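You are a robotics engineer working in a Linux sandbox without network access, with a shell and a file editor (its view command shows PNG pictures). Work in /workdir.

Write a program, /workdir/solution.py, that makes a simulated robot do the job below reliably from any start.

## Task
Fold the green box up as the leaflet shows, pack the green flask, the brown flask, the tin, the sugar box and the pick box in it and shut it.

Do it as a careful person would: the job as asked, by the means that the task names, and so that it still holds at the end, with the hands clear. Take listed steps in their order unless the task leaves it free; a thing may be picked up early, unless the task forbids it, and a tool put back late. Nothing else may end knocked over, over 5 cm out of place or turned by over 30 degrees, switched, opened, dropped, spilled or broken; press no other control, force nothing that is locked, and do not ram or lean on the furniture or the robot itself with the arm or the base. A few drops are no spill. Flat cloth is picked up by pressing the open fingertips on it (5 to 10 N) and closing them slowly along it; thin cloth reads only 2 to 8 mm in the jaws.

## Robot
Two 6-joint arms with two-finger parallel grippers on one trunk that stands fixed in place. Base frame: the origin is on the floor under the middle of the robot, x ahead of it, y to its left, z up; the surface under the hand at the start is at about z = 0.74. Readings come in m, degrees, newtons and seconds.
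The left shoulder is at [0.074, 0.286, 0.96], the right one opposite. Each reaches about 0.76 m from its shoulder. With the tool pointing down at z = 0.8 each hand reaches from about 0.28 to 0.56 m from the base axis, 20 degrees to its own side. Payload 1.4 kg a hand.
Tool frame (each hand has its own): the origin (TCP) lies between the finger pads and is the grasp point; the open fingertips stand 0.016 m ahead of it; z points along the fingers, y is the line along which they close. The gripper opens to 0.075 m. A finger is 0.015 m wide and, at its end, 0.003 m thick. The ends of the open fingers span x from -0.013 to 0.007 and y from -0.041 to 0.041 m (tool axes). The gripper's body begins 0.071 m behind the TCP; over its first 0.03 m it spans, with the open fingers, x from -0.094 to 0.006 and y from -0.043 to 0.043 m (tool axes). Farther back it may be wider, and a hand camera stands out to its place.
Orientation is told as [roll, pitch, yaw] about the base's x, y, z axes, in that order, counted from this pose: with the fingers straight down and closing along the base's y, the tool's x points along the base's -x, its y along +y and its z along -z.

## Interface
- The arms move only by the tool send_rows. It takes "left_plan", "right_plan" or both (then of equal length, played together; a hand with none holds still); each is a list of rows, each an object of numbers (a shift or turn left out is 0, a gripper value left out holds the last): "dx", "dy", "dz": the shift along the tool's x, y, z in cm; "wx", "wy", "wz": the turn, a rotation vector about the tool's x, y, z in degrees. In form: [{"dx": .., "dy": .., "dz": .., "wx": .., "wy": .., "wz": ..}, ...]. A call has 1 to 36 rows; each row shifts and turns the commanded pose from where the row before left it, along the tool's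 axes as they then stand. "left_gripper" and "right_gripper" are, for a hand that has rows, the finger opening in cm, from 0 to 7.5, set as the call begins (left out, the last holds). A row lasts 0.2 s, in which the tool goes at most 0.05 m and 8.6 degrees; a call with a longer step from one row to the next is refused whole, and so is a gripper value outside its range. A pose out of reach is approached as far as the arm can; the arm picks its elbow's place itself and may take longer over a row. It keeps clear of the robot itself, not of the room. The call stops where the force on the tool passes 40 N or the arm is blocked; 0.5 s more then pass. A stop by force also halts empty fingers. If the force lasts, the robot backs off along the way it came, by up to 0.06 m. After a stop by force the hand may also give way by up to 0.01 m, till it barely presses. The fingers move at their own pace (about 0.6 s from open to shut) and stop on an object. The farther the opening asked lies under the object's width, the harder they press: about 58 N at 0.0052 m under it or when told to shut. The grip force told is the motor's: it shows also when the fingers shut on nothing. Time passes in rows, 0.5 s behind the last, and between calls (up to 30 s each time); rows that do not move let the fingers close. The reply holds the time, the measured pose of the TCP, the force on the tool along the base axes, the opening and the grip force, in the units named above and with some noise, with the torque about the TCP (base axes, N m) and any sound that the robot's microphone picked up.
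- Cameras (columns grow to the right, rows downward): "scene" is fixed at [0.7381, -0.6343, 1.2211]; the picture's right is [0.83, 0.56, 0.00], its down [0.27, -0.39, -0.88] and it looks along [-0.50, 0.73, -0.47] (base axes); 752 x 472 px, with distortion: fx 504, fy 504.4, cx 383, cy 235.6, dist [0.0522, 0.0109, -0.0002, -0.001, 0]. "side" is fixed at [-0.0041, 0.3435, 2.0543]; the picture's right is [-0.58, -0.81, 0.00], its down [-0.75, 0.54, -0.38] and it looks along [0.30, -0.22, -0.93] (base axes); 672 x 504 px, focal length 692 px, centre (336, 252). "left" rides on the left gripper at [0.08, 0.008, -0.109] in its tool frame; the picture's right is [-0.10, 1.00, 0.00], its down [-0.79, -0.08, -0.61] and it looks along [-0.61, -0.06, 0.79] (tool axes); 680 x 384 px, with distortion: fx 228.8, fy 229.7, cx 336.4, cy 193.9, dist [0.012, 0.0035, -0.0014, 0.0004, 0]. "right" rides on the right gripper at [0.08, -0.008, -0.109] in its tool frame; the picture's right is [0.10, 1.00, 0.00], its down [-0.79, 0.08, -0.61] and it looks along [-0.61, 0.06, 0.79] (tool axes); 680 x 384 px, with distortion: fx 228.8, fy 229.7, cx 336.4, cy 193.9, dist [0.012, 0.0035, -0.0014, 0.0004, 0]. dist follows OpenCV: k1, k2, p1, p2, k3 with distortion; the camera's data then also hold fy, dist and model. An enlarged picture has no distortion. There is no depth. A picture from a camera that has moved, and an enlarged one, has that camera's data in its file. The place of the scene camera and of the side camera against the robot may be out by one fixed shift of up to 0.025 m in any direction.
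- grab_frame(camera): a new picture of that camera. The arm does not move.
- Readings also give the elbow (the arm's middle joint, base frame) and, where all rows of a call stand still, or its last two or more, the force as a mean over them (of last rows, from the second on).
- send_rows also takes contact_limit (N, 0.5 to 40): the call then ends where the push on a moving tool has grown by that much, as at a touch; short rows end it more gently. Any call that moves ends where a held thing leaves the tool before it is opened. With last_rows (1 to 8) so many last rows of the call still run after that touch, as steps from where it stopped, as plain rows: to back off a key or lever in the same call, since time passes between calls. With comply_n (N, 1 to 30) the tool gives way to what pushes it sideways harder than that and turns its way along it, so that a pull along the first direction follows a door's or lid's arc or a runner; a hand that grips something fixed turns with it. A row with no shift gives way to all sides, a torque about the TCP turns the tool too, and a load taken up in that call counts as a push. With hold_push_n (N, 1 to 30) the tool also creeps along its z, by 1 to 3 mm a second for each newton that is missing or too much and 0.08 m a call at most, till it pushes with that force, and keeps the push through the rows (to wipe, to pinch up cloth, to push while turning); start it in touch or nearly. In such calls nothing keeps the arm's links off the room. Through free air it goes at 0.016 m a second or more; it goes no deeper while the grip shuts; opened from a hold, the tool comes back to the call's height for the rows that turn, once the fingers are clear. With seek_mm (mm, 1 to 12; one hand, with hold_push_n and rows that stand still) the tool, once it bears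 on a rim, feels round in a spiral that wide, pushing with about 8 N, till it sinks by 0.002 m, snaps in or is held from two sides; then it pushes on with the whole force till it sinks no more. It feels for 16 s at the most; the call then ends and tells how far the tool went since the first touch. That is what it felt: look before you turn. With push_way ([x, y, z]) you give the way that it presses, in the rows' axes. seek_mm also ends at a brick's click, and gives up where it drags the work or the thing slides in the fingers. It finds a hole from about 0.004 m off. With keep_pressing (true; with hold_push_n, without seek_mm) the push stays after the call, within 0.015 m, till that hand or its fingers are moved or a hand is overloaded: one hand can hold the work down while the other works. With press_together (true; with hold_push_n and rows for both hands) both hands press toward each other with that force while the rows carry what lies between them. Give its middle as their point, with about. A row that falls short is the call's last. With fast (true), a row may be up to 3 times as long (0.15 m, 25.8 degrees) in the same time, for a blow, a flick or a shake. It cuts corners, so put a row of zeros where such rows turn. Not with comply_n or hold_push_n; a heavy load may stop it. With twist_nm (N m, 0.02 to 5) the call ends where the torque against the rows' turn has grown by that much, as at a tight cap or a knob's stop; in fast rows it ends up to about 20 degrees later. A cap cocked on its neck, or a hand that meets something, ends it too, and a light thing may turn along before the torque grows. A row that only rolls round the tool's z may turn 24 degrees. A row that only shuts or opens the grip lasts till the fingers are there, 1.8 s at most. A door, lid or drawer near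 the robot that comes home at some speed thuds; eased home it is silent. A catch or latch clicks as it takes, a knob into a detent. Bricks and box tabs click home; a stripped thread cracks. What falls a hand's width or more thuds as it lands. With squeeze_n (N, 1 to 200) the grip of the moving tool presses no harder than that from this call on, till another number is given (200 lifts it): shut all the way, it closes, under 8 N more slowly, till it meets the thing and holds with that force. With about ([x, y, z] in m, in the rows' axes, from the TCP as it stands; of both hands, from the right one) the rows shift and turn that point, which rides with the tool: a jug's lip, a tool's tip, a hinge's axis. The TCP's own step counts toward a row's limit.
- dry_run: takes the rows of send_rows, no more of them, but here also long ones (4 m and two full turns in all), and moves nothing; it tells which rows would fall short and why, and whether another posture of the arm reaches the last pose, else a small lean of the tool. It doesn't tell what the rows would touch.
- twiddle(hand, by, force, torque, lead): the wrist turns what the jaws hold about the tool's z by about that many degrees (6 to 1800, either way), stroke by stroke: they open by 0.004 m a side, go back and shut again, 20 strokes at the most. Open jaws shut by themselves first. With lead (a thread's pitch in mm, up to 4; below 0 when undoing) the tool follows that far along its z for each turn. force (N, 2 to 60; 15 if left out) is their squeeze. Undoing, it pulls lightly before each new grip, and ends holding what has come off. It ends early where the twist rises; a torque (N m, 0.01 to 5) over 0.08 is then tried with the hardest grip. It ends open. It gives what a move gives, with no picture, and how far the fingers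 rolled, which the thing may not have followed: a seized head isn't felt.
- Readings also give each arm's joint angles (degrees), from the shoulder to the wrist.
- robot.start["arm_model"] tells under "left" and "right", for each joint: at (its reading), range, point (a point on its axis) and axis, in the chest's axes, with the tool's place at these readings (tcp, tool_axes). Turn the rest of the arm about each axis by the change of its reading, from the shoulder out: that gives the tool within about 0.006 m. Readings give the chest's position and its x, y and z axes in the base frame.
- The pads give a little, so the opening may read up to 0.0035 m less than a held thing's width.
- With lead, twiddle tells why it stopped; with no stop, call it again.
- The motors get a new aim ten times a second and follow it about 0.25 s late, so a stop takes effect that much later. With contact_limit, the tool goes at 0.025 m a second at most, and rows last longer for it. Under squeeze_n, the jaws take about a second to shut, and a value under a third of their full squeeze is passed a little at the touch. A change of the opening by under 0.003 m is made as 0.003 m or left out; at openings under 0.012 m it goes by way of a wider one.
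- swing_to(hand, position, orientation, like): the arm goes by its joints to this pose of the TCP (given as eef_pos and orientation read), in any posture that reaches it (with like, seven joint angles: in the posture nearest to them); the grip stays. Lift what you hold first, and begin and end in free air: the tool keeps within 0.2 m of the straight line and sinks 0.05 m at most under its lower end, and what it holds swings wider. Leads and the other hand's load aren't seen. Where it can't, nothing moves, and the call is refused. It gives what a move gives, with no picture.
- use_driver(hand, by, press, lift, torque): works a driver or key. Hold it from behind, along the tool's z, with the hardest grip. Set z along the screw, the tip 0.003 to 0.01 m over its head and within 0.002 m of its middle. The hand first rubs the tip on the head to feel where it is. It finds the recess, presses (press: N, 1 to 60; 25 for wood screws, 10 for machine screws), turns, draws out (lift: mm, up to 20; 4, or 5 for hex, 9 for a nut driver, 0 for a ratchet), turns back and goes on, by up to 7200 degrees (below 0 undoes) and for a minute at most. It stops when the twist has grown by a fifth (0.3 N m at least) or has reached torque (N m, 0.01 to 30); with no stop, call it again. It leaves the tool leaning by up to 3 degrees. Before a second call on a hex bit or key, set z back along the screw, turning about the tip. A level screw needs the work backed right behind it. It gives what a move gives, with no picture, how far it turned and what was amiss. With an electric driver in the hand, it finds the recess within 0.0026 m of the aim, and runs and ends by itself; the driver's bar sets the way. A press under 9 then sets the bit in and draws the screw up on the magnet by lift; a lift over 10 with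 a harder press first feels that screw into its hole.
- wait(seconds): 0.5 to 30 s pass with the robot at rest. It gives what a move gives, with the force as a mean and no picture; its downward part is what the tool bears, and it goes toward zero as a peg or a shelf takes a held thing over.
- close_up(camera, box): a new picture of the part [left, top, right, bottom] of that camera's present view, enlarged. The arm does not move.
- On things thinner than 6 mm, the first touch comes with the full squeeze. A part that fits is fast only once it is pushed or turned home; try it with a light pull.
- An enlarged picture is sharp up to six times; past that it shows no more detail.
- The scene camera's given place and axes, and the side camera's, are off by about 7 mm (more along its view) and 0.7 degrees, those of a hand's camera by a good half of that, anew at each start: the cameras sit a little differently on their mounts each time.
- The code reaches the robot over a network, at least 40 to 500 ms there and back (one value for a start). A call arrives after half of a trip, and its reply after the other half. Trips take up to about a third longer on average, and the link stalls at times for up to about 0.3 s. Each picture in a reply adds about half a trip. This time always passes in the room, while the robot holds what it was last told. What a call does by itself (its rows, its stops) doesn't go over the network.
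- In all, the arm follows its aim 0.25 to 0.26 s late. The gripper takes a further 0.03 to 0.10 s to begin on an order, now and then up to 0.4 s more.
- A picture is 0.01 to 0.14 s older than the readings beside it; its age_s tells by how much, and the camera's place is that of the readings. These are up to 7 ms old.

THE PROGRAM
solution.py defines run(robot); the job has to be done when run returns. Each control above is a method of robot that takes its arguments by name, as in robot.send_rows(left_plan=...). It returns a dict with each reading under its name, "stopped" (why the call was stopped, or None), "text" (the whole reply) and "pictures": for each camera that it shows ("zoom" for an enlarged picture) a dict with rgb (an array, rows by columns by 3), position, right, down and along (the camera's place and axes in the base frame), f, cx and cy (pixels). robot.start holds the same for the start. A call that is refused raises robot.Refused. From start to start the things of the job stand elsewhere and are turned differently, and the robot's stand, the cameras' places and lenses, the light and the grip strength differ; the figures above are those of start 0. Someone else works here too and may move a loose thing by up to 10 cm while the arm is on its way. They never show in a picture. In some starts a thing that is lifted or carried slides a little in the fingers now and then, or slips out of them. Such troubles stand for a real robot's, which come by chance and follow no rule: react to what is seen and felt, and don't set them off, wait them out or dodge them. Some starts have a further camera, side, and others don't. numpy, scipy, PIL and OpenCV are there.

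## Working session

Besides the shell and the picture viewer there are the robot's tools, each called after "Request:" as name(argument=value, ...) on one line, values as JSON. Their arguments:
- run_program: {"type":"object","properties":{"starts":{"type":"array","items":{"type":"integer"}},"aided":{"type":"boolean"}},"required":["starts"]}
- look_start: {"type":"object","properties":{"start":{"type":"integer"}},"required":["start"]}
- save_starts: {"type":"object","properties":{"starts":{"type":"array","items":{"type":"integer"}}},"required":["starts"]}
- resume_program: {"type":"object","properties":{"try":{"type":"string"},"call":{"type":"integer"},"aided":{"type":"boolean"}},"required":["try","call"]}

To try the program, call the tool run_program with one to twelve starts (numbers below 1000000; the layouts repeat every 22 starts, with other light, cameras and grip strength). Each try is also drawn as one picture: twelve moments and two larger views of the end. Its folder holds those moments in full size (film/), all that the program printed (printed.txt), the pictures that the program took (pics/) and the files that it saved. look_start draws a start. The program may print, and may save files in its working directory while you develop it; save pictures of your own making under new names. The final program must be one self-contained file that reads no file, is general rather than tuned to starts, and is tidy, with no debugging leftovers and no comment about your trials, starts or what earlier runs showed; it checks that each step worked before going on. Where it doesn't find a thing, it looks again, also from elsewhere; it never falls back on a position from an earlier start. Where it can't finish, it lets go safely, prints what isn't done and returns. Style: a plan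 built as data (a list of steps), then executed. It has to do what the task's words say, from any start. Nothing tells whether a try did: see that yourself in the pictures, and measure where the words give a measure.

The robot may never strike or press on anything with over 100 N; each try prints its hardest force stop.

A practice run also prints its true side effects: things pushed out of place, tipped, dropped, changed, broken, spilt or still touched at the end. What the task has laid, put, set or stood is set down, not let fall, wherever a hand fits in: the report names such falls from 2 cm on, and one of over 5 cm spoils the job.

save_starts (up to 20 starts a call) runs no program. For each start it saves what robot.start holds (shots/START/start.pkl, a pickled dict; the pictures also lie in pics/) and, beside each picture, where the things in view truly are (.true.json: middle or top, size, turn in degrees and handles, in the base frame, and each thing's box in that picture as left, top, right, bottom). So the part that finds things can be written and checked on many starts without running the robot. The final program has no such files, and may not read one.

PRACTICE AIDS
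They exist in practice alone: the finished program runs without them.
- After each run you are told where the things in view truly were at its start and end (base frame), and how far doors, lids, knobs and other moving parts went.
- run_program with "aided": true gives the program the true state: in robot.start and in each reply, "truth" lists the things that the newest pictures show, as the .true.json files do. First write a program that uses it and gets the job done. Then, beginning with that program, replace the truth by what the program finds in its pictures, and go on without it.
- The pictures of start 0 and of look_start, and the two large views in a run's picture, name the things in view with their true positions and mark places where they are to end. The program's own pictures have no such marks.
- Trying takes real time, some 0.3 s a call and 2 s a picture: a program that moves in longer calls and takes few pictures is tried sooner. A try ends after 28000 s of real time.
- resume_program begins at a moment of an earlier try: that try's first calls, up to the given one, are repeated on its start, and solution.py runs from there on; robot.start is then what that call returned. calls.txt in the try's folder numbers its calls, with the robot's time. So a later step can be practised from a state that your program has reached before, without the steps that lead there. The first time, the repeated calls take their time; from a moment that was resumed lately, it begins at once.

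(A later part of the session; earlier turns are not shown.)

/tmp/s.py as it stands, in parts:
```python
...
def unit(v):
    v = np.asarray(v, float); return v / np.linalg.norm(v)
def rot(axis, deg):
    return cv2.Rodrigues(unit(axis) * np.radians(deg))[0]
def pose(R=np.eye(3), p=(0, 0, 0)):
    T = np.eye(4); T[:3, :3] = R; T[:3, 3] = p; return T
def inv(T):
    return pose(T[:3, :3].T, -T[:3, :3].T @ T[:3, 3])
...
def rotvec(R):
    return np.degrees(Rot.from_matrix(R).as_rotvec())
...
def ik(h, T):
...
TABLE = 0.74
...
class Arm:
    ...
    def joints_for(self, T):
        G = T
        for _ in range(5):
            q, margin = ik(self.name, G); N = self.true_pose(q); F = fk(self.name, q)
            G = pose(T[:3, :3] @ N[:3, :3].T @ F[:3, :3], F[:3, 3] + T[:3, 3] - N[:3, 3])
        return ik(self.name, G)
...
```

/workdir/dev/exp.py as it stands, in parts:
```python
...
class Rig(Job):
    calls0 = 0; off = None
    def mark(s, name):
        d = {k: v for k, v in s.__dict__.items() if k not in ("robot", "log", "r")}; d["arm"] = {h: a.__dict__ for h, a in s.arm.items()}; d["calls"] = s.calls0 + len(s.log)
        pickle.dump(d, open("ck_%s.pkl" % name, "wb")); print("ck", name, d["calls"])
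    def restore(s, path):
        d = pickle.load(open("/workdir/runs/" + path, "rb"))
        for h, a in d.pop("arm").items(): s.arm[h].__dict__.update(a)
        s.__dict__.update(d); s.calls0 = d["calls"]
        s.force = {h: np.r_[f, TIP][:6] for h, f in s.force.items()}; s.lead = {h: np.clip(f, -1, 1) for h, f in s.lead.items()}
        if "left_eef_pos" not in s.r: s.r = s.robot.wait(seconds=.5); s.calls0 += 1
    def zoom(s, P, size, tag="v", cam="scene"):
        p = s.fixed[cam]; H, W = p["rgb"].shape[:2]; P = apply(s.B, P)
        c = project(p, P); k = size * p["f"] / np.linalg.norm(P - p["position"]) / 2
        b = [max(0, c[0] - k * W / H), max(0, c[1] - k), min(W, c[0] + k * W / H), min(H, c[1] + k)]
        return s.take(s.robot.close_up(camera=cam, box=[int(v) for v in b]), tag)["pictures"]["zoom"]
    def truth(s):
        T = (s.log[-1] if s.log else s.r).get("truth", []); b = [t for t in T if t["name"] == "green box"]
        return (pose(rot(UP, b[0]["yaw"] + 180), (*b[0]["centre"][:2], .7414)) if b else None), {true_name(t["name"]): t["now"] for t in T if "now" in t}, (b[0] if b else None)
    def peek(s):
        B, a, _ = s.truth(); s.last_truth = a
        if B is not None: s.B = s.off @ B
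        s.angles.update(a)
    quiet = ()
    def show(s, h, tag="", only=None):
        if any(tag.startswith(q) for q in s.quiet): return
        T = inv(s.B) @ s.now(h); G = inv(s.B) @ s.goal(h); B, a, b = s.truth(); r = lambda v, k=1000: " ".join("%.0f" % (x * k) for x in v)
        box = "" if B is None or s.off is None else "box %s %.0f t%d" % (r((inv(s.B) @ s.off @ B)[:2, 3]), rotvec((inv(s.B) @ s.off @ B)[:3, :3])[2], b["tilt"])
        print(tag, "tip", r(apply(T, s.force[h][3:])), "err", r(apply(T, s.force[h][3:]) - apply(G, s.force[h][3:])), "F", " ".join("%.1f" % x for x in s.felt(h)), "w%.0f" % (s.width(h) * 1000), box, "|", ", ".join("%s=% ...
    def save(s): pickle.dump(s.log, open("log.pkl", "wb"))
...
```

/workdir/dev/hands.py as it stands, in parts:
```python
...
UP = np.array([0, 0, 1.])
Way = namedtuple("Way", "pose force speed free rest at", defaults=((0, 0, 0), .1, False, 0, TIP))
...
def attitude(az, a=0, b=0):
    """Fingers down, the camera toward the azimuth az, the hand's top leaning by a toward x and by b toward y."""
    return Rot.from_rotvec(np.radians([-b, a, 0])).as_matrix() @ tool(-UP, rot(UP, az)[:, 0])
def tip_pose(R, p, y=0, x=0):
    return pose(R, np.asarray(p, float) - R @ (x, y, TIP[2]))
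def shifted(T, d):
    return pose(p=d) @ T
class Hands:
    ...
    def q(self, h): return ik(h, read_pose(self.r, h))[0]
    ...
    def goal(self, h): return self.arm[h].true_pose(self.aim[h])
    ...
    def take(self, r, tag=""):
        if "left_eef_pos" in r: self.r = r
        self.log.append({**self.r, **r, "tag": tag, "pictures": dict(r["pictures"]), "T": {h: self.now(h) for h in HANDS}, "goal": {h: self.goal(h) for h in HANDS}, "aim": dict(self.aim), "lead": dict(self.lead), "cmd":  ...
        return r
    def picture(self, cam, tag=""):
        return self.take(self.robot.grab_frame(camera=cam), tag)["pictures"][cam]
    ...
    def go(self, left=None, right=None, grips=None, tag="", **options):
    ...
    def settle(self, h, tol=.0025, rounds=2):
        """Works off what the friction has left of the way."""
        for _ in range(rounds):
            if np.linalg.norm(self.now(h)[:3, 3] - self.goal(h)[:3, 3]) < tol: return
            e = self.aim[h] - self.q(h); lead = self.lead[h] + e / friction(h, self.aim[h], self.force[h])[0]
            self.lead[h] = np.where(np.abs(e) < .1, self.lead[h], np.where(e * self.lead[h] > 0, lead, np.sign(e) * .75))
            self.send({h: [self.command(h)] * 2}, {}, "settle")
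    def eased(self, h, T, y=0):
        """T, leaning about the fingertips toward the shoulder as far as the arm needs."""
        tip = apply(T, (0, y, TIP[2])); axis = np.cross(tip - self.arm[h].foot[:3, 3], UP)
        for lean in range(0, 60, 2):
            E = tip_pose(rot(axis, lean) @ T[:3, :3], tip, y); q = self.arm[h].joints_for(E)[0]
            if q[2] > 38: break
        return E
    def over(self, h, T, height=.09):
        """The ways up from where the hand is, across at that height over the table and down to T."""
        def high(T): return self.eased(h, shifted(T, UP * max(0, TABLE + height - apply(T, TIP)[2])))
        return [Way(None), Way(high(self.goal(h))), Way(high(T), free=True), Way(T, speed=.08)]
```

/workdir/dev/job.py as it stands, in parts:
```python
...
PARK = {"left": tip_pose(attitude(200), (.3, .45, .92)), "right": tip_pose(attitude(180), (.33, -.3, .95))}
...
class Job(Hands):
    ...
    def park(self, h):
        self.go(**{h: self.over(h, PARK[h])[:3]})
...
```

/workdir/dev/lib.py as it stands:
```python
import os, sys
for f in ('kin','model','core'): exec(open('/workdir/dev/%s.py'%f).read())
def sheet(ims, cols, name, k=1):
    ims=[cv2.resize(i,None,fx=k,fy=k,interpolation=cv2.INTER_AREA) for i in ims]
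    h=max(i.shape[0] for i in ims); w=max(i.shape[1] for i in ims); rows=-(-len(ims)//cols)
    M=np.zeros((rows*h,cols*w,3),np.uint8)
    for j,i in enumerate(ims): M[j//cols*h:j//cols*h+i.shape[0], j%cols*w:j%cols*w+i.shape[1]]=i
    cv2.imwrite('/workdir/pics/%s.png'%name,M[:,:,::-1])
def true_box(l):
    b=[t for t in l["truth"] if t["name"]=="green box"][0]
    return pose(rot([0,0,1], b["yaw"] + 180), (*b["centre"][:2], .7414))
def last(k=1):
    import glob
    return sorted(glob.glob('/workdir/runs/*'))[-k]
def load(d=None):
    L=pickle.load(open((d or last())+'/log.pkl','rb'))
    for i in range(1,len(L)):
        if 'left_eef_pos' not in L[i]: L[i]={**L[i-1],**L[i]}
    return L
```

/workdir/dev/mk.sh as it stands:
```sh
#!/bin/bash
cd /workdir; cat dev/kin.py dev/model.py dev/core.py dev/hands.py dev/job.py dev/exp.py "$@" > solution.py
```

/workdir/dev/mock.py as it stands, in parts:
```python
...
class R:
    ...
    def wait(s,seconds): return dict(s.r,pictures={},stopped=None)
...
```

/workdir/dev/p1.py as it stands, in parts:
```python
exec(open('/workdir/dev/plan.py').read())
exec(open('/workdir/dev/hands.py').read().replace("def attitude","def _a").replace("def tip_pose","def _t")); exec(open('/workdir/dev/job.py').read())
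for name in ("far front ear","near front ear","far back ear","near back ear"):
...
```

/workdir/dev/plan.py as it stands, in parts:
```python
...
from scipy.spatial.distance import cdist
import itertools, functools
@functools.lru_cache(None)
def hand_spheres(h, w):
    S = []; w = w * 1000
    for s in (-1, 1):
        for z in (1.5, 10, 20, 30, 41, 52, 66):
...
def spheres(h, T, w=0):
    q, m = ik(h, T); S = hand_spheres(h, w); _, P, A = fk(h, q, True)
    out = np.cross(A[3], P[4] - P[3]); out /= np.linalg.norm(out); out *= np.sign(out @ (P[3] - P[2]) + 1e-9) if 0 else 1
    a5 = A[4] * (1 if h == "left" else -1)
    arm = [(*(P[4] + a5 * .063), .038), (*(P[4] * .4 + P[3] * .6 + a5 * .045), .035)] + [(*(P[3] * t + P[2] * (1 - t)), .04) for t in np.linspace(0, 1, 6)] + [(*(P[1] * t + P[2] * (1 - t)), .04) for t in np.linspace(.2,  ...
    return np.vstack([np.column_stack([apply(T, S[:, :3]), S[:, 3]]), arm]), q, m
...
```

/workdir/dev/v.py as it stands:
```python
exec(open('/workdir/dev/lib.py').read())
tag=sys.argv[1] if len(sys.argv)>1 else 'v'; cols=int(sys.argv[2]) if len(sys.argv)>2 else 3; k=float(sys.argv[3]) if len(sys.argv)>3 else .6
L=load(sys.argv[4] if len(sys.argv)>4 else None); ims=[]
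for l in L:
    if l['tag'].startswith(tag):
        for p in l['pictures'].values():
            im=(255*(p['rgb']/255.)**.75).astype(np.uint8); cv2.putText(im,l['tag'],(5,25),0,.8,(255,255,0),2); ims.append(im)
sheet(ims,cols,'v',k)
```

View /workdir/pics/v.png

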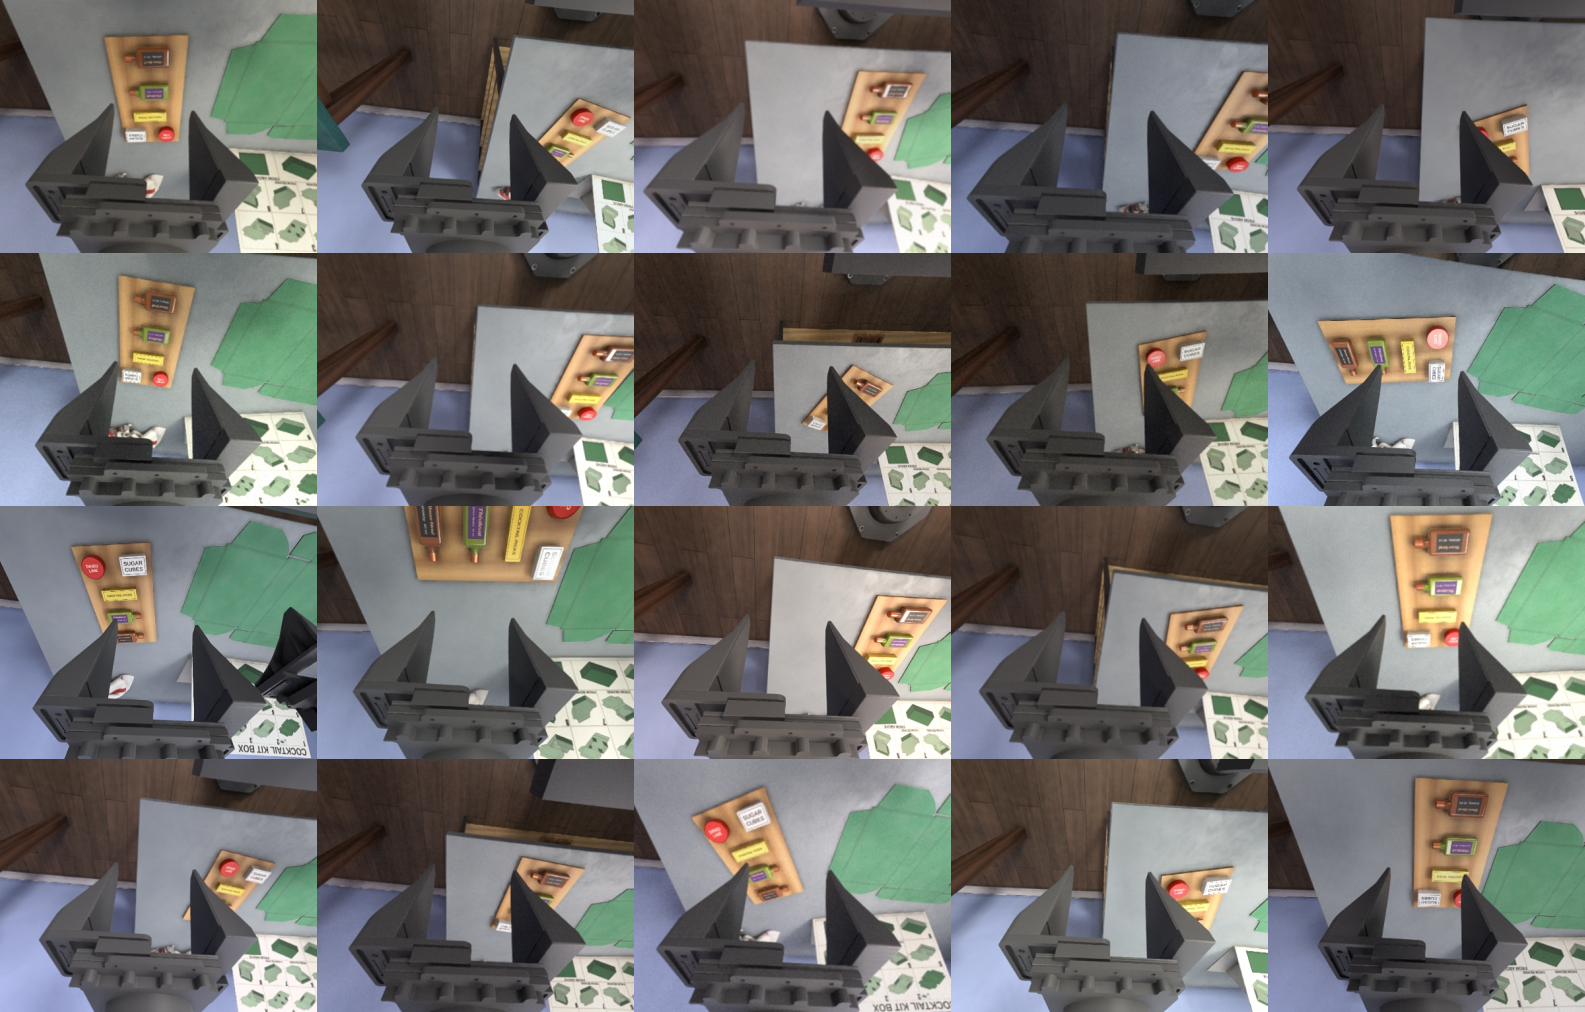

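```bash
cd /workdir
cat >> dev/job.py <<'EOF'
    def grip_front(self, h="left"):
        G = tip_pose(attitude(180, -15, 0), (0, .0783, .026))
        self.go(**{h: self.over(h, shifted(self.B @ G, .045 * UP), .12)}, grips={h: .035}, squeeze_n=200); self.settle(h)
        self.go(**{h: Way(self.B @ G, speed=.05)}); self.go(**{h: Way(None, rest=5)}, grips={h: 0}, squeeze_n=30); self.show(h, "grip", ["back", "lid"])
        return G
    def on_lid(self, back, lid, r, gap=0, u=-.03, att=(180, -15, -35)):
        """The right hand's pose with its shut fingers behind the lid, r from the lid's crease."""
        def out(a): return np.array([0, -np.cos(np.radians(a)), np.sin(np.radians(a))])
        a = back + lid; p = np.array([u, -.0816, 0]) + .053 * out(back) + .1529 * out(a) - (.1529 - r) * out(max(a, 72)) + (.0045 + gap) * out(max(a, 72) - 90)
        return self.B @ tip_pose(attitude(*att), p)
    def raise_lid(self, to, peak=25):
        N = ["back", "lid", "flap"]; G = self.grip_front(); b = self.angles["back"]
        self.go(Way(to @ G, -2 * UP, .06, rest=1)); self.B = to
        self.go(right=self.over("right", self.on_lid(b, 0, .133, .025), .16), grips={"right": 0}); self.show("right", "behind", N)
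        self.go(right=[Way(self.on_lid(a, 0, .133), speed=.08) for a in np.linspace(b, 90, 6)]); self.show("right", "upright", N)
        self.go(right=[Way(self.on_lid(90, a, .133), speed=.08) for a in np.linspace(0, peak, 3)[1:]]); self.show("right", "over", N)
        self.take(self.robot.wait(seconds=6))
        self.go(right=[Way(self.on_lid(a, peak * (a - 45) / 45, .133)) for a in np.linspace(90, 45, 5)[1:]] + [Way(self.on_lid(45, 0, .133, .03))]); self.show("right", "free", N)
        self.go([Way(None, rest=2), Way(shifted(to @ G, .06 * UP))], grips={"left": .035}, squeeze_n=200)
    def grasp_for(self, h, name, X, spins=(0, 180)):
        """The grasp, in the thing's frame, that needs the least tilt."""
        best = None
        for spin, tilt in itertools.product(spins, sorted(range(-44, 31, 4), key=abs)):
            G = tip_pose(attitude(spin) @ rot((0, 1, 0), tilt), (GOODS[name].hold, 0, .006))
            fits = [self.arm[h].joints_for(shifted(Y @ G, .03 * UP)) for Y in X]
            margin = min(min(m, q[2] - 32) for q, m in fits); cost = abs(tilt) + 10 * max(0, 6 - margin) - .02 * margin
            if best is None or cost < best[0]: best = cost, G
        return best[1]
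    def lift(self, h, name, X, G, height=.1):
        good = GOODS[name]
        self.go(**{h: self.over(h, shifted(X @ G, .035 * UP), height)}, grips={h: good.width + .022}, squeeze_n=200); self.settle(h); self.picture(h, "hover " + name)
        self.go(**{h: Way(X @ G, speed=.05)}); self.go(**{h: Way(None, rest=4)}, grips={h: good.width - .012}, squeeze_n=good.squeeze); self.show(h, "gripped %.0f" % self.r[h + "_gripper_force"], ["lid"])
    def lay(self, h, name, T, height, gap=.01, shove=(0, 0, 0)):
        self.go(**{h: self.over(h, shifted(T, .03 * UP), height)}); self.settle(h); self.picture(h, "held " + name)
        self.go(**{h: [Way(T, speed=.04), Way(None, -1.5 * UP), Way(shifted(T, shove), -UP, .03)]}); self.show(h, "down", ["lid"])
        self.go(**{h: Way(None, rest=1)}, grips={h: GOODS[name].width + gap}, squeeze_n=200)
        self.go(**{h: Way(shifted(self.goal(h), .06 * UP), speed=.07)})
    def shut_lid(self):
        N = ["back", "lid", "flap", "far wing", "near wing", "far back ear"]; b, l = self.angles["back"], self.angles["lid"]
        def guide(v, z, lean): return self.B @ tip_pose(attitude(180, 0, lean), (0, v + .003, z))
        self.go(self.over("left", guide(.095, .03, 30), .12) + [Way(guide(.084, .025, 30), speed=.04)], self.over("right", self.on_lid(b, l, .133, .025), .2), grips={"left": 0, "right": 0}); self.show("right", "behind", N)
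        self.go(right=[Way(self.on_lid(a, l, .133), speed=.08) for a in np.linspace(b, 88, 4)]); self.show("right", "upright", N)
        self.go(right=[Way(self.on_lid(88, a, np.interp(a, (l, 55), (.133, .09))), speed=.08) for a in np.linspace(l, 55, 5)[1:]]); self.show("right", "over", N); self.zoom((0, 0, .08), .3)
        self.go([Way(guide(.1, .03, 30)), Way(guide(.105, .066, 22))], Way(self.on_lid(88, 71, .09), -UP * 3, .05)); self.show("right", "low", N); self.zoom((0, 0, .08), .3); self.picture("left", "v")
        self.go([Way(guide(.092, .066, 22)), Way(guide(.08, .061, 22), -self.B[:3, 1] * 2, .03), Way(guide(.07, .059, 22), -self.B[:3, 1] * 4, .03, rest=1)]); self.show("left", "flap", N); self.zoom((0, 0, .08), .3); self.picture("left", "v")
        self.go(right=Way(self.on_lid(89, 80, .09), -UP * 6, .03, rest=1)); self.show("right", "entered", N); self.zoom((0, 0, .08), .3)
        self.go([Way(guide(.085, .07, 22)), Way(guide(.11, .12, 22))]); self.show("left", "away", N)
        self.go(right=[Way(self.on_lid(90, 90, .09), -UP * 6, .03), Way(None, -UP * 14, rest=3)]); self.show("right", "home", N); self.take(self.robot.wait(seconds=6))
        self.go(right=[Way(None), Way(self.on_lid(90, 90, .09, .06))]); self.show("right", "free", N); self.take(self.robot.wait(seconds=10)); self.zoom((0, 0, .08), .3); self.show("right", "later", N)
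EOF
python3 - <<'EOF'
s=open('/workdir/dev/job.py').read()
s='''import itertools
Good = namedtuple("Good", "length width height hold squeeze")
GOODS = {"green flask": Good(.094, .04, .02, 0, 12), "brown flask": Good(.094, .04, .02, 0, 12), "tin": Good(.049, .049, .019, 0, 8),
         "sugar box": Good(.056, .04, .02, 0, 5), "pick box": Good(.085, .028, .018, 0, 5)}
'''+s
open('/workdir/dev/job.py','w').write(s)
s=open('/workdir/dev/exp.py').read()
s=s.replace("    quiet = ()\n",'''    quiet = ()
    def thing(s, name):
        for l in s.log[::-1] + [s.robot.start]:
            for t in l.get("truth", []):
                if t["name"] == name: return s.off @ pose(rot(UP, t["yaw"] + 90), (*t["centre"][:2], t["foot_top_z"][0]))
''')
open('/workdir/dev/exp.py','w').write(s)
EOF
python3 - <<'EOF'
import json
for t in json.load(open('/workdir/shots/0/pics/000_right.true.json'))['things']:
    if 'box ' not in t['name'][:10]: print(t)
EOF
```

```text
{'name': 'green box', 'centre': [0.371, 0.251, 0.741], 'size': [0.213, 0.163, 0.003], 'yaw': -179.0, 'tilt': 0, 'foot_top_z': [0.74, 0.743], 'box': [545, 60, 692, 194]}
{'name': 'green flask', 'centre': [0.387, -0.256, 0.758], 'size': [0.094, 0.04, 0.02], 'yaw': -86.0, 'tilt': 0, 'foot_top_z': [0.748, 0.768], 'box': [296, 125, 356, 152]}
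{'name': 'brown flask', 'centre': [0.311, -0.262, 0.758], 'size': [0.094, 0.04, 0.02], 'yaw': -86.0, 'tilt': 0, 'foot_top_z': [0.748, 0.768], 'box': [288, 70, 358, 104]}
{'name': 'tin', 'centre': [0.519, -0.201, 0.757], 'size': [0.049, 0.049, 0.019], 'yaw': -86.0, 'tilt': 0, 'foot_top_z': [0.748, 0.767], 'box': [340, 191, 365, 215]}
{'name': 'sugar box', 'centre': [0.526, -0.291, 0.758], 'size': [0.056, 0.04, 0.02], 'yaw': -86.0, 'tilt': 0, 'foot_top_z': [0.748, 0.768], 'box': [290, 193, 321, 215]}
{'name': 'pick box', 'centre': [0.456, -0.251, 0.757], 'size': [0.085, 0.028, 0.018], 'yaw': -86.0, 'tilt': 0, 'foot_top_z': [0.748, 0.766], 'box': [302, 165, 352, 184]}
{'name': 'kit goods board', 'centre': [0.418, -0.254, 0.744], 'size': [0.17, 0.29, 0.008], 'yaw': -86.0, 'tilt': 0, 'foot_top_z': [0.74, 0.748], 'box': [258, 52, 385, 215]}
```

```bash
cd /workdir && sed -i 's/t\["yaw"\] + 90), (\*t\["centre"\]\[:2\], t\["foot/t["yaw"]), (*t["centre"][:2], t["foot/' dev/exp.py && sed -i 's/Good(.094, .04, .02, 0, 12)/Good(.094, .04, .02, -.012, 12)/g' dev/job.py && cat > dev/e5.py <<'EOF'
PLACES = {"green flask": (-.066, -.002, 90, (0, 0, 0)), "brown flask": (-.016, -.002, 90, (0, 0, 0)), "tin": (.037, .024, 0, (-.009, 0, 0)), "sugar box": (.033, -.036, 90, (-.003, 0, 0)), "pick box": (.075, -.002, 90, (0, 0, 0))}
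@guarded
def run(g):
    g.restore("056_start0/ck_back.pkl"); g.quiet = ("grip", "down")
    g.picture("scene"); g.peek(); g.raise_lid(pose(p=(.39, .33, g.B[2, 3]))); g.park("left"); g.park("right"); g.picture("scene"); g.peek(); g.show("left"); g.mark("raised"); g.zoom((0, -.08, .08), .4)
    g.quiet = ()
    for name, (u, v, turn, shove) in PLACES.items():
        g.picture("scene"); X = g.thing(name); G = g.grasp_for("right", name, [X]); spin = np.degrees(np.arctan2(G[1, 0], G[0, 0]))
        Y = pose(rot(UP, 180 - spin), (.36, .045, TABLE))
        g.lift("right", name, X, G); g.lay("right", name, Y @ G, .08); g.park("right"); g.picture("scene"); Y2 = g.thing(name)
        print(name, "relay", (Y2[:3, 3] - Y[:3, 3]) * 1000); Y = Y2
        G = tip_pose(attitude(spin), (GOODS[name].hold, 0, .006)); Z = g.B @ pose(rot(UP, 180 - spin + turn), (u, v, .0014))
        g.lift("left", name, Y, G, .23); g.lay("left", name, Z @ G, .23, .005, shove); g.go(g.over("left", PARK["left"], .12)[:3]); g.picture("side"); g.peek(); Z2 = inv(g.B) @ g.thing(name)
        print(name, "in box", Z2[:3, 3] * 1000, rotvec(Z2[:3, :3])[2])
    g.mark("packed"); g.picture("left", "v")
EOF
dev/mk.sh dev/e5.py && python3 dev/mock.py runs/056_start0
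```

```text
mock calls 8 rows 62 cpu 0 | last: ["FAILED Trouble('the right hand does not reach so far [57. 70. 14. 58. 83. 57.]') [('run', 660), ('raise_lid', 579), ('go', 366)]"]
```

```bash
cd /workdir && cat > dev/p5.py <<'EOF'
exec(open('/workdir/dev/plan.py').read())
UP=np.array([0,0,1.])
def on_lid(B,back,lid,r,gap,u,att):
    def out(a): return np.array([0, -np.cos(np.radians(a)), np.sin(np.radians(a))])
    a = back + lid; p = np.array([u, -.0816, 0]) + .053 * out(back) + .1529 * out(a) - (.1529 - r) * out(max(a, 72)) + (.0045 + gap) * out(max(a, 72) - 90)
    return B @ tip_pose(attitude(*att), p)
for y in (.2,.25,.3):
  for att in ((180,-15,-35),(180,-25,-45),(210,-25,-45),(180,-28,-55)):
    B=pose(p=(.39,y,.7414)); o=[]
    for b,l,r,gap in ((26,0,.133,.025),(60,0,.133,0),(90,0,.133,0),(90,25,.133,0),(90,55,.09,0),(90,71,.09,0),(90,90,.09,0)):
        S,q,m=spheres('right',on_lid(B,b,l,r,gap,-.03,att)); o.append('%3.0f/%3.0f'%(q[2],m))
    L=spheres('left',B@tip_pose(attitude(180,0,22),(0,.073,.059)))[0]
    print(y,att,*o,'gap %.0f'%(gap_:=1000*globals()['gap'] if 0 else 1000*(cdist(S[:,:3],L[:,:3])-S[:,3:]-L[:,3]).min()))
EOF
python3 dev/p5.py
```

```text
0.2 (180, -15, -35) 131/ 44 111/ 64  90/ 60  77/ 58  80/ 63  78/ 62  77/ 62 gap 63
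0.2 (180, -25, -45) 145/ 30 128/ 47 110/ 65  99/ 63 100/ 62  98/ 62  97/ 61 gap 64
0.2 (210, -25, -45) 145/ 30 126/ 49 106/ 69  95/ 80  97/ 78  94/ 76  94/ 71 gap 62
0.2 (180, -28, -55) 149/ 26 137/ 38 120/ 55 110/ 61 110/ 58 107/ 56 105/ 52 gap 65
0.25 (180, -15, -35) 127/ 48 103/ 68  77/ 57  59/ 40  62/ 44  58/ 39  58/ 37 gap 63
0.25 (180, -25, -45) 141/ 34 121/ 54  99/ 63  86/ 61  86/ 60  83/ 59  82/ 59 gap 64
0.25 (210, -25, -45) 141/ 34 119/ 56  95/ 80  81/ 78  82/ 72  79/ 67  78/ 63 gap 62
0.25 (180, -28, -55) 146/ 29 131/ 44 111/ 61  98/ 59  97/ 59  94/ 58  92/ 58 gap 65
0.3 (180, -15, -35) 121/ 54  93/ 66  60/ 41  22/  1  28/  4  14/ -3  14/ -5 gap 63
0.3 (180, -25, -45) 136/ 39 112/ 63  86/ 61  69/ 59  68/ 57  64/ 49  62/ 46 gap 64
0.3 (210, -25, -45) 135/ 40 109/ 66  81/ 76  62/ 46  62/ 46  58/ 38  56/ 35 gap 62
0.3 (180, -28, -55) 141/ 34 122/ 53  99/ 59  84/ 58  82/ 57  78/ 57  75/ 55 gap 65
```

```bash
cd /workdir && sed -i 's/att=(180, -15, -35)):/att=(180, -25, -47)):/; s/max(a, 72)/max(a, 60)/g' dev/job.py && sed -i 's/p=(.39, .33, g.B/p=(.39, .32, g.B/' dev/e5.py && dev/mk.sh dev/e5.py && python3 dev/mock.py runs/056_start0
```

```text
mock calls 25 rows 215 cpu 1 | last: ["FAILED Trouble('the left hand does not reach so far [-28.  15.  87.  76.  89. -10.]') [('run', 668), ('lift', 594), ('go', 366)]"]
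```

```bash
cd /workdir && sed -i 's/            if q\[2\] > 38: break/            if q[2] > 38 and q[3] < 84: break/' dev/hands.py && dev/mk.sh dev/e5.py && python3 dev/mock.py runs/056_start0
```

```text
mock calls 25 rows 215 cpu 1 | last: ["FAILED Trouble('the left hand does not reach so far [-28.  15.  87.  76.  89. -10.]') [('run', 668), ('lift', 594), ('go', 366)]"]
```

```bash
cd /workdir && cat > dev/t1.py <<'EOF'
exec(open('/workdir/dev/plan.py').read())
for p in ((.3,.45,.97),(.36,.045,.97),(.33,.32,.97),(.46,.32,.97),(.36,.045,.94)):
  for az in (180,270):
    e=unit((np.array(p)-[.06,.3,0])*[1,1,0])
    print(p,az,[ (lean,np.round(ik('left',tip_pose(rot(np.cross(e,[0,0,1]),lean)@attitude(az),p))[0][2:]).tolist()) for lean in (0,10,20)])
EOF
python3 dev/t1.py
```

```text
(0.3, 0.45, 0.97) 180 [(0, [91.0, 78.0, 90.0, -28.0]), (10, [102.0, 67.0, 91.0, -27.0]), (20, [112.0, 57.0, 92.0, -27.0])]
(0.3, 0.45, 0.97) 270 [(0, [95.0, 77.0, 90.0, 51.0]), (10, [105.0, 67.0, 89.0, 50.0]), (20, [115.0, 56.0, 87.0, 50.0])]
(0.36, 0.045, 0.97) 180 [(0, [52.0, 90.0, 90.0, 37.0]), (10, [72.0, 73.0, 89.0, 36.0]), (20, [88.0, 58.0, 88.0, 36.0])]
(0.36, 0.045, 0.97) 270 [(0, [78.0, 81.0, 90.0, 125.0]), (10, [93.0, 66.0, 89.0, 125.0]), (20, [107.0, 51.0, 88.0, 124.0])]
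(0.33, 0.32, 0.97) 180 [(0, [93.0, 78.0, 90.0, -4.0]), (10, [103.0, 68.0, 90.0, -4.0]), (20, [113.0, 58.0, 90.0, -4.0])]
(0.33, 0.32, 0.97) 270 [(0, [102.0, 77.0, 90.0, 77.0]), (10, [112.0, 67.0, 88.0, 76.0]), (20, [121.0, 57.0, 86.0, 75.0])]
(0.46, 0.32, 0.97) 180 [(0, [42.0, 94.0, 90.0, -3.0]), (10, [65.0, 75.0, 90.0, -3.0]), (20, [82.0, 60.0, 90.0, -3.0])]
(0.46, 0.32, 0.97) 270 [(0, [64.0, 85.0, 90.0, 81.0]), (10, [81.0, 70.0, 89.0, 80.0]), (20, [96.0, 54.0, 87.0, 80.0])]
(0.36, 0.045, 0.94) 180 [(0, [62.0, 82.0, 90.0, 37.0]), (10, [79.0, 66.0, 89.0, 36.0]), (20, [94.0, 51.0, 88.0, 36.0])]
(0.36, 0.045, 0.94) 270 [(0, [85.0, 74.0, 90.0, 125.0]), (10, [99.0, 59.0, 89.0, 125.0]), (20, [113.0, 44.0, 88.0, 124.0])]
```

```bash
cd /workdir && sed -i 's/; Y = Y2$/; Y = Y2 if np.linalg.norm(Y2[:3, 3] - Y[:3, 3]) < .06 else Y/' dev/e5.py && dev/mk.sh dev/e5.py && python3 dev/mock.py runs/056_start0
```

```text
mock calls 137 rows 1178 cpu 5 | last: ['ck packed 429']
```

Request:
resume_program(try="056_start0", call=253, aided=true)

```text
start 0: the program ran to its end; ended at 998 s after 171 calls; force stops 0; side effects: none; picture: runs/057_start0/film.png
truly, at the start (base frame, m): green box middle [0.371, 0.251, 0.741], turned -179.0 degrees; green flask middle [0.387, -0.256, 0.758], turned -86.0 degrees; green box inside top [0.371, 0.249, 0.743], turned -179.0 degrees; brown flask middle [0.311, -0.262, 0.758], turned -86.0 degrees; tin middle [0.519, -0.201, 0.757], turned -86.0 degrees; sugar box middle [0.526, -0.291, 0.758], turned -86.0 degrees; pick box middle [0.456, -0.251, 0.757], turned -86.0 degrees; green box right lid wing middle [0.251, 0.035, 0.741], turned to 0.0 degrees (shut 90.0, open 0.0); green box lid middle [0.373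, 0.04, 0.741], turned to 0.0 degrees (shut 90.0, open 0.0); green box right back ear middle [0.239, 0.142, 0.741], turned to 0.0 degrees (shut 90.0, open 0.0); green box back wall middle [0.372, 0.143, 0.741], turned to -0.0 degrees (shut 90.0, open 0.0); green box lid flap middle [0.374, -0.059, 0.741], turned to 0.0 degrees (shut 90.0, open 0.0); kit goods board middle [0.418, -0.254, 0.744], turned -86.0 degrees; green box right side middle [0.238, 0.25, 0.741], turned to 0.0 degrees (shut 90.0, open 0.0); green box left lid wing middle [0.496, 0.038, 0.741], turned to 0.0 degrees (shut 90.0, open 0.0); green box left back ear middle [0.505, 0.145, 0.741], turned to 0.0 degrees (shut 90.0, open 0.0)
truly, at the end (base frame, m): green box middle [0.388, 0.375, 0.741], turned -177.0 degrees; green flask middle [0.319, 0.358, 0.753], turned -87.0 degrees; green box inside top [0.388, 0.374, 0.743], turned -177.0 degrees; brown flask middle [0.365, 0.374, 0.753], turned -89.0 degrees; tin middle [0.41, 0.382, 0.752], turned -171.0 degrees; sugar box middle [0.416, 0.338, 0.764], turned 99.0 degrees; pick box middle [0.458, 0.379, 0.752], turned -86.0 degrees; green box wall top middle [0.383, 0.454, 0.795], turned to 84.9 degrees (shut 90.0, open 0.0); green box inner wall middle [0.383, 0.45, 0.769], turned to 94.3 degrees (shut 90.0, open 0.0); green box front wall middle [0.383, 0.457, 0.768], turned to 89.5 degrees (shut 90.0, open 0.0); green box right side middle [0.281, 0.369, 0.768], turned to 89.0 degrees (shut 90.0, open 0.0); green box right back ear middle [0.314, 0.296, 0.769], turned to 95.4 degrees (shut 90.0, open 0.0); kit goods board middle [0.418, -0.254, 0.744], turned -86.0 degrees; green box left side middle [0.494, 0.382, 0.768], turned to 88.9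 degrees (shut 90.0, open 0.0); green box back wall middle [0.394, 0.271, 0.755], turned to 30.4 degrees (shut 90.0, open 0.0); green box left back ear middle [0.47, 0.304, 0.769], turned to 94.7 degrees (shut 90.0, open 0.0)
truly, parts that move: green box right lid wing turns from 90 (shut) to 0 (open) degrees: 0 at the start, 0 to 166.7 on the way, 99.1 at the end; green box lid turns from 90 (shut) to 0 (open) degrees: 0 at the start, -0.7 to 20.7 on the way, 5.5 at the end; green box right back ear turns from 90 (shut) to 0 (open) degrees: 0 at the start, 0 to 164.3 on the way, 95.4 at the end; green box back wall turns from 90 (shut) to 0 (open) degrees: -0 at the start, -0 to 65.6 on the way, 30.4 at the end; green box lid flap turns from 90 (shut) to 0 (open) degrees: 0 at the start, 0 to 119.4 on the way, 70.3 at the end; green box right side turns from 90 (shut) to 0 (open) degrees: 0 at the start, 0 to 89 on the way, 89 at the end; green box left lid wing turns from 90 (shut) to 0 (open) degrees: 0 at the start, 0 to 147.9 on the way, 87.8 at the end; green box left back ear turns from 90 (shut) to 0 (open) degrees: 0 at the start, 0 to 163.1 on the way, 94.7 at the end
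behind tip -29 -282 59 err 1 -0 -1 F -0.3 -0.4 0.7 w0 box 1 3 -0 t0 | flap=70, lid=-1
upright tip -29 -91 182 err 1 -5 -4 F -0.2 0.6 0.5 w0 box 1 3 -0 t0 | flap=70, lid=8
over tip -26 -35 175 err 4 -6 -0 F 0.1 2.0 -0.6 w0 box 0 3 -0 t0 | flap=70, lid=20
free tip -29 -248 110 err 1 -1 -1 F -0.8 -1.1 1.0 w0 box 0 3 -0 t0 | flap=70, lid=8
 tip -91 129 180 err -1 3 1 F -0.0 -0.5 0.4 w35 box 0 0 0 t0 | back=43, far=89, front=90, inner=94, near=89, near back ear=95, near wing=99, top=85
ck raised 268
gripped 14 tip -9 -577 11 err -0 1 -2 F -0.4 -0.0 0.9 w40 box 0 0 0 t0 | 
down tip -18 -281 1 err -1 -3 -3 F 0.0 -0.4 2.4 w40 box -8 17 4 t0 | lid=7
green flask relay [-1.2954 -0.6963  0.    ]
gripped 11 tip -21 -277 2 err -3 2 -3 F 0.2 0.4 4.5 w40 box -9 19 4 t0 | lid=7
down tip -69 9 7 err -3 -1 -1 F -0.1 0.3 1.2 w40 box -9 19 4 t0 | 
green flask in box [-64.0324 -12.5639   1.6   ] -93.99999999999999
gripped 12 tip -118 -596 11 err 0 0 -1 F -0.6 0.2 2.2 w40 box 0 0 0 t0 | 
down tip -28 -297 1 err 1 -1 -3 F -0.1 -0.4 2.6 w40 box -1 0 0 t0 | lid=7
brown flask relay [0.7097 0.2935 0.    ]
gripped 11 tip -29 -294 4 err -2 1 -1 F 0.1 0.1 1.5 w40 box -1 0 0 t0 | lid=7
down tip -18 10 8 err -2 0 1 F -0.2 -0.1 -0.3 w40 box -1 0 0 t0 | 
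brown flask in box [-18.0259   0.2581   1.6   ] -89.99999999999999
gripped 13 tip 93 -561 10 err -2 1 -3 F -0.1 -0.2 0.9 w48 box 0 0 0 t0 | 
down tip -38 -295 3 err 2 1 -2 F -0.2 -0.3 -0.2 w48 box 0 0 0 t0 | lid=7
tin relay [0.7199 2.2934 0.    ]
gripped 9 tip -42 -290 1 err -3 3 -3 F 0.2 0.3 4.2 w48 box 3 22 0 t0 | lid=6
down tip 27 25 6 err -1 1 -1 F -0.1 -0.2 1.0 w48 box 3 22 0 t0 | lid=6
tin in box [30.1362  0.9     1.6   ] -180.0
gripped 8 tip 92 -673 11 err -1 1 -1 F -0.2 -0.3 1.2 w40 box -0 -0 0 t0 | 
down tip -44 -319 5 err -2 -2 0 F 0.3 0.0 1.0 w40 box -0 -0 0 t0 | lid=6
sugar box relay [-0.2903  0.2986  0.    ]
gripped 7 tip -44 -315 3 err -2 2 -2 F 0.1 0.2 2.8 w40 box -0 -0 0 t0 | lid=6
down tip 33 -38 16 err 3 -2 9 F 0.4 0.0 -4.3 w40 box -0 -0 0 t0 | lid=6
sugar box in box [ 28.483  -37.0772   1.6   ] 89.99999999999999
gripped 7 tip 26 -630 12 err 0 -1 -0 F -0.1 0.1 -0.8 w28 box -0 -0 0 t0 | 
down tip -43 -316 4 err -1 1 -1 F 0.2 -0.1 -0.1 w28 box -0 -0 0 t0 | lid=6
pick box relay [-0.2801  2.2985  0.    ]
gripped 7 tip -43 -315 4 err -1 0 -0 F 0.2 0.1 1.8 w28 box -0 -0 0 t0 | lid=6
down tip 72 -3 8 err -3 -1 0 F -0.2 0.2 0.8 w28 box -0 -0 0 t0 | 
pick box in box [70.1134  0.331   1.6   ] -89.00000000000004
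ck packed 423
```

```bash
cd /workdir
cat > dev/e5.py <<'EOF'
@guarded
def run(g):
    g.restore("057_start0/ck_packed.pkl"); g.quiet = ("grip", "down", "behind")
    g.picture("side"); g.peek(); g.raise_lid(pose(p=(.39, .28, g.B[2, 3]))); g.park("left"); g.park("right"); g.picture("side"); g.peek(); g.show("left"); g.mark("raised")
    g.angles.setdefault("back", 43); g.shut_lid()
EOF
dev/mk.sh dev/e5.py && python3 dev/mock.py runs/057_start0
```

```text
mock calls 21 rows 206 cpu 1 | last: ['later tip -25 12 142 err 5 4 24 F 0.5 2.1 -1.7 w0  | ']
```

Request:
resume_program(try="057_start0", call=423, aided=true)

```text
start 0: the program ran to its end; ended at 1080 s after 34 calls; force stops 0; side effects: none; picture: runs/058_start0/film.png
truly, at the start (base frame, m): green box middle [0.371, 0.251, 0.741], turned -179.0 degrees; green flask middle [0.387, -0.256, 0.758], turned -86.0 degrees; green box inside top [0.371, 0.249, 0.743], turned -179.0 degrees; brown flask middle [0.311, -0.262, 0.758], turned -86.0 degrees; tin middle [0.519, -0.201, 0.757], turned -86.0 degrees; sugar box middle [0.526, -0.291, 0.758], turned -86.0 degrees; pick box middle [0.456, -0.251, 0.757], turned -86.0 degrees; green box right lid wing middle [0.251, 0.035, 0.741], turned to 0.0 degrees (shut 90.0, open 0.0); green box lid middle [0.373, 0.04, 0.741], turned to 0.0 degrees (shut 90.0, open 0.0); green box right back ear middle [0.239, 0.142, 0.741], turned to 0.0 degrees (shut 90.0, open 0.0); green box back wall middle [0.372, 0.143, 0.741], turned to -0.0 degrees (shut 90.0, open 0.0); green box lid flap middle [0.374, -0.059, 0.741], turned to 0.0 degrees (shut 90.0, open 0.0); kit goods board middle [0.418, -0.254, 0.744], turned -86.0 degrees; green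 box right side middle [0.238, 0.25, 0.741], turned to 0.0 degrees (shut 90.0, open 0.0); green box left lid wing middle [0.496, 0.038, 0.741], turned to 0.0 degrees (shut 90.0, open 0.0); green box left back ear middle [0.505, 0.145, 0.741], turned to 0.0 degrees (shut 90.0, open 0.0)
truly, at the end (base frame, m): green box middle [0.399, 0.302, 0.741], turned 178.0 degrees; green flask middle [0.33, 0.291, 0.753], turned -92.0 degrees; green box inside top [0.399, 0.3, 0.743], turned 178.0 degrees; brown flask middle [0.375, 0.301, 0.753], turned -94.0 degrees; tin middle [0.421, 0.307, 0.752], turned -175.0 degrees; sugar box middle [0.424, 0.264, 0.764], turned 95.0 degrees; pick box middle [0.469, 0.302, 0.752], turned -91.0 degrees; green box wall top middle [0.401, 0.38, 0.795], turned to 86.4 degrees (shut 90.0, open 0.0); green box lid middle [0.399, 0.295, 0.793], turned to 93.1 degrees (shut 90.0, open 0.0); green box front wall middle [0.401, 0.384, 0.768], turned to 89.5 degrees (shut 90.0, open 0.0); green box inner wall middle [0.401, 0.376, 0.769], turned to 92.8 degrees (shut 90.0, open 0.0); green box lid flap middle [0.401, 0.372, 0.769], turned to 86.8 degrees (shut 90.0, open 0.0); green box right lid wing middle [0.3, 0.301, 0.773], turned to 99.1 degrees (shut 90.0, open 0.0); green box right side middle [0.292, 0.305, 0.768], turned to 89.7 degrees (shut 90.0, open 0.0); green box right back ear middle [0.319, 0.228, 0.768], turned to 94.3 degrees (shut 90.0, open 0.0); green box back wall middle [0.396, 0.219, 0.768], turned to 88.2 degrees (shut 90.0, open 0.0)
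truly, parts that move: green box right lid wing turns from 90 (shut) to 0 (open) degrees: 0 at the start, 0 to 99.2 on the way, 99.1 at the end; green box lid turns from 90 (shut) to 0 (open) degrees: 0 at the start, -0.7 to 93.1 on the way, 93.1 at the end; green box right back ear turns from 90 (shut) to 0 (open) degrees: 0 at the start, 0 to 95.4 on the way, 94.3 at the end; green box back wall turns from 90 (shut) to 0 (open) degrees: -0 at the start, -0 to 90.6 on the way, 88.2 at the end; green box lid flap turns from 90 (shut) to 0 (open) degrees: 0 at the start, 0 to 116.6 on the way, 86.8 at the end; green box right side turns from 90 (shut) to 0 (open) degrees: 0 at the start, 0 to 89.7 on the way, 89.7 at the end; green box left lid wing turns from 90 (shut) to 0 (open) degrees: 0 at the start, 0 to 87.9 on the way, 87.8 at the end; green box left back ear turns from 90 (shut) to 0 (open) degrees: 0 at the start, 0 to 94.8 on the way, 94.7 at the end
upright tip -32 -88 185 err -2 -2 -1 F -0.0 -0.3 1.2 w0 box 2 3 -0 t0 | flap=70, lid=12
over tip -29 -33 175 err 1 -4 -0 F 0.7 2.3 -1.0 w0 box 2 3 -0 t0 | flap=70, lid=21
free tip -31 -247 111 err -1 -0 0 F -0.6 -1.3 1.2 w0 box 2 3 1 t0 | flap=70, lid=9
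 tip -93 169 179 err -3 1 -0 F -0.0 -0.5 1.5 w35 box 0 -0 0 t0 | far=89, front=90, inner=93, near=89, near back ear=95, near front ear=90, near wing=99, top=86
ck raised 439
upright tip -31 -97 184 err -1 -4 -1 F 0.4 1.4 -0.5 w0 box 0 -0 0 t0 | flap=70, lid=12, near wing=99
over tip -26 -9 129 err 4 6 18 F 0.1 0.7 -1.6 w0 box -1 5 -1 t0 | back=91, flap=70, lid=43, near wing=99
low tip -28 -2 88 err 2 -1 -2 F -0.6 -0.8 -3.0 w0 box -1 5 -1 t0 | back=91, flap=70, lid=68, near wing=99
flap tip -5 77 58 err -5 4 -1 F 0.7 -4.6 3.2 w0 box -1 5 -2 t0 | back=91, flap=96, lid=67, near wing=99
entered tip -26 2 82 err 4 -3 8 F 0.5 2.7 -7.7 w0 box 2 8 -3 t0 | back=91, flap=117, lid=70, near wing=99
away tip 2 115 121 err 2 2 1 F -0.5 -0.4 0.0 w0 box 2 8 -3 t0 | back=91, flap=89, lid=92, near wing=99
home tip -29 0 49 err 1 -8 -9 F -0.2 0.8 -14.1 w0 box 2 8 -3 t0 | back=91, flap=88, lid=92, near wing=99
free tip -25 12 130 err 5 3 13 F -0.3 0.1 0.0 w0 box 2 8 -3 t0 | back=88, flap=87, lid=93, near wing=99
later tip -27 13 132 err 3 4 15 F -0.6 -1.0 0.9 w0 box 2 8 -3 t0 | back=88, flap=87, lid=93, near wing=99
```

```bash
cd /workdir && python3 dev/v.py v 3 .6; grep -i -n "heard" runs/058_start0/calls.txt | tail -3; python3 - <<'EOF'
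exec(open('/workdir/dev/lib.py').read())
L=load()
for i,l in enumerate(L):
    for t in l.get('text','').splitlines():
        if 'heard' in t.lower(): print(i,t)
EOF
```

```text
(no output)
```

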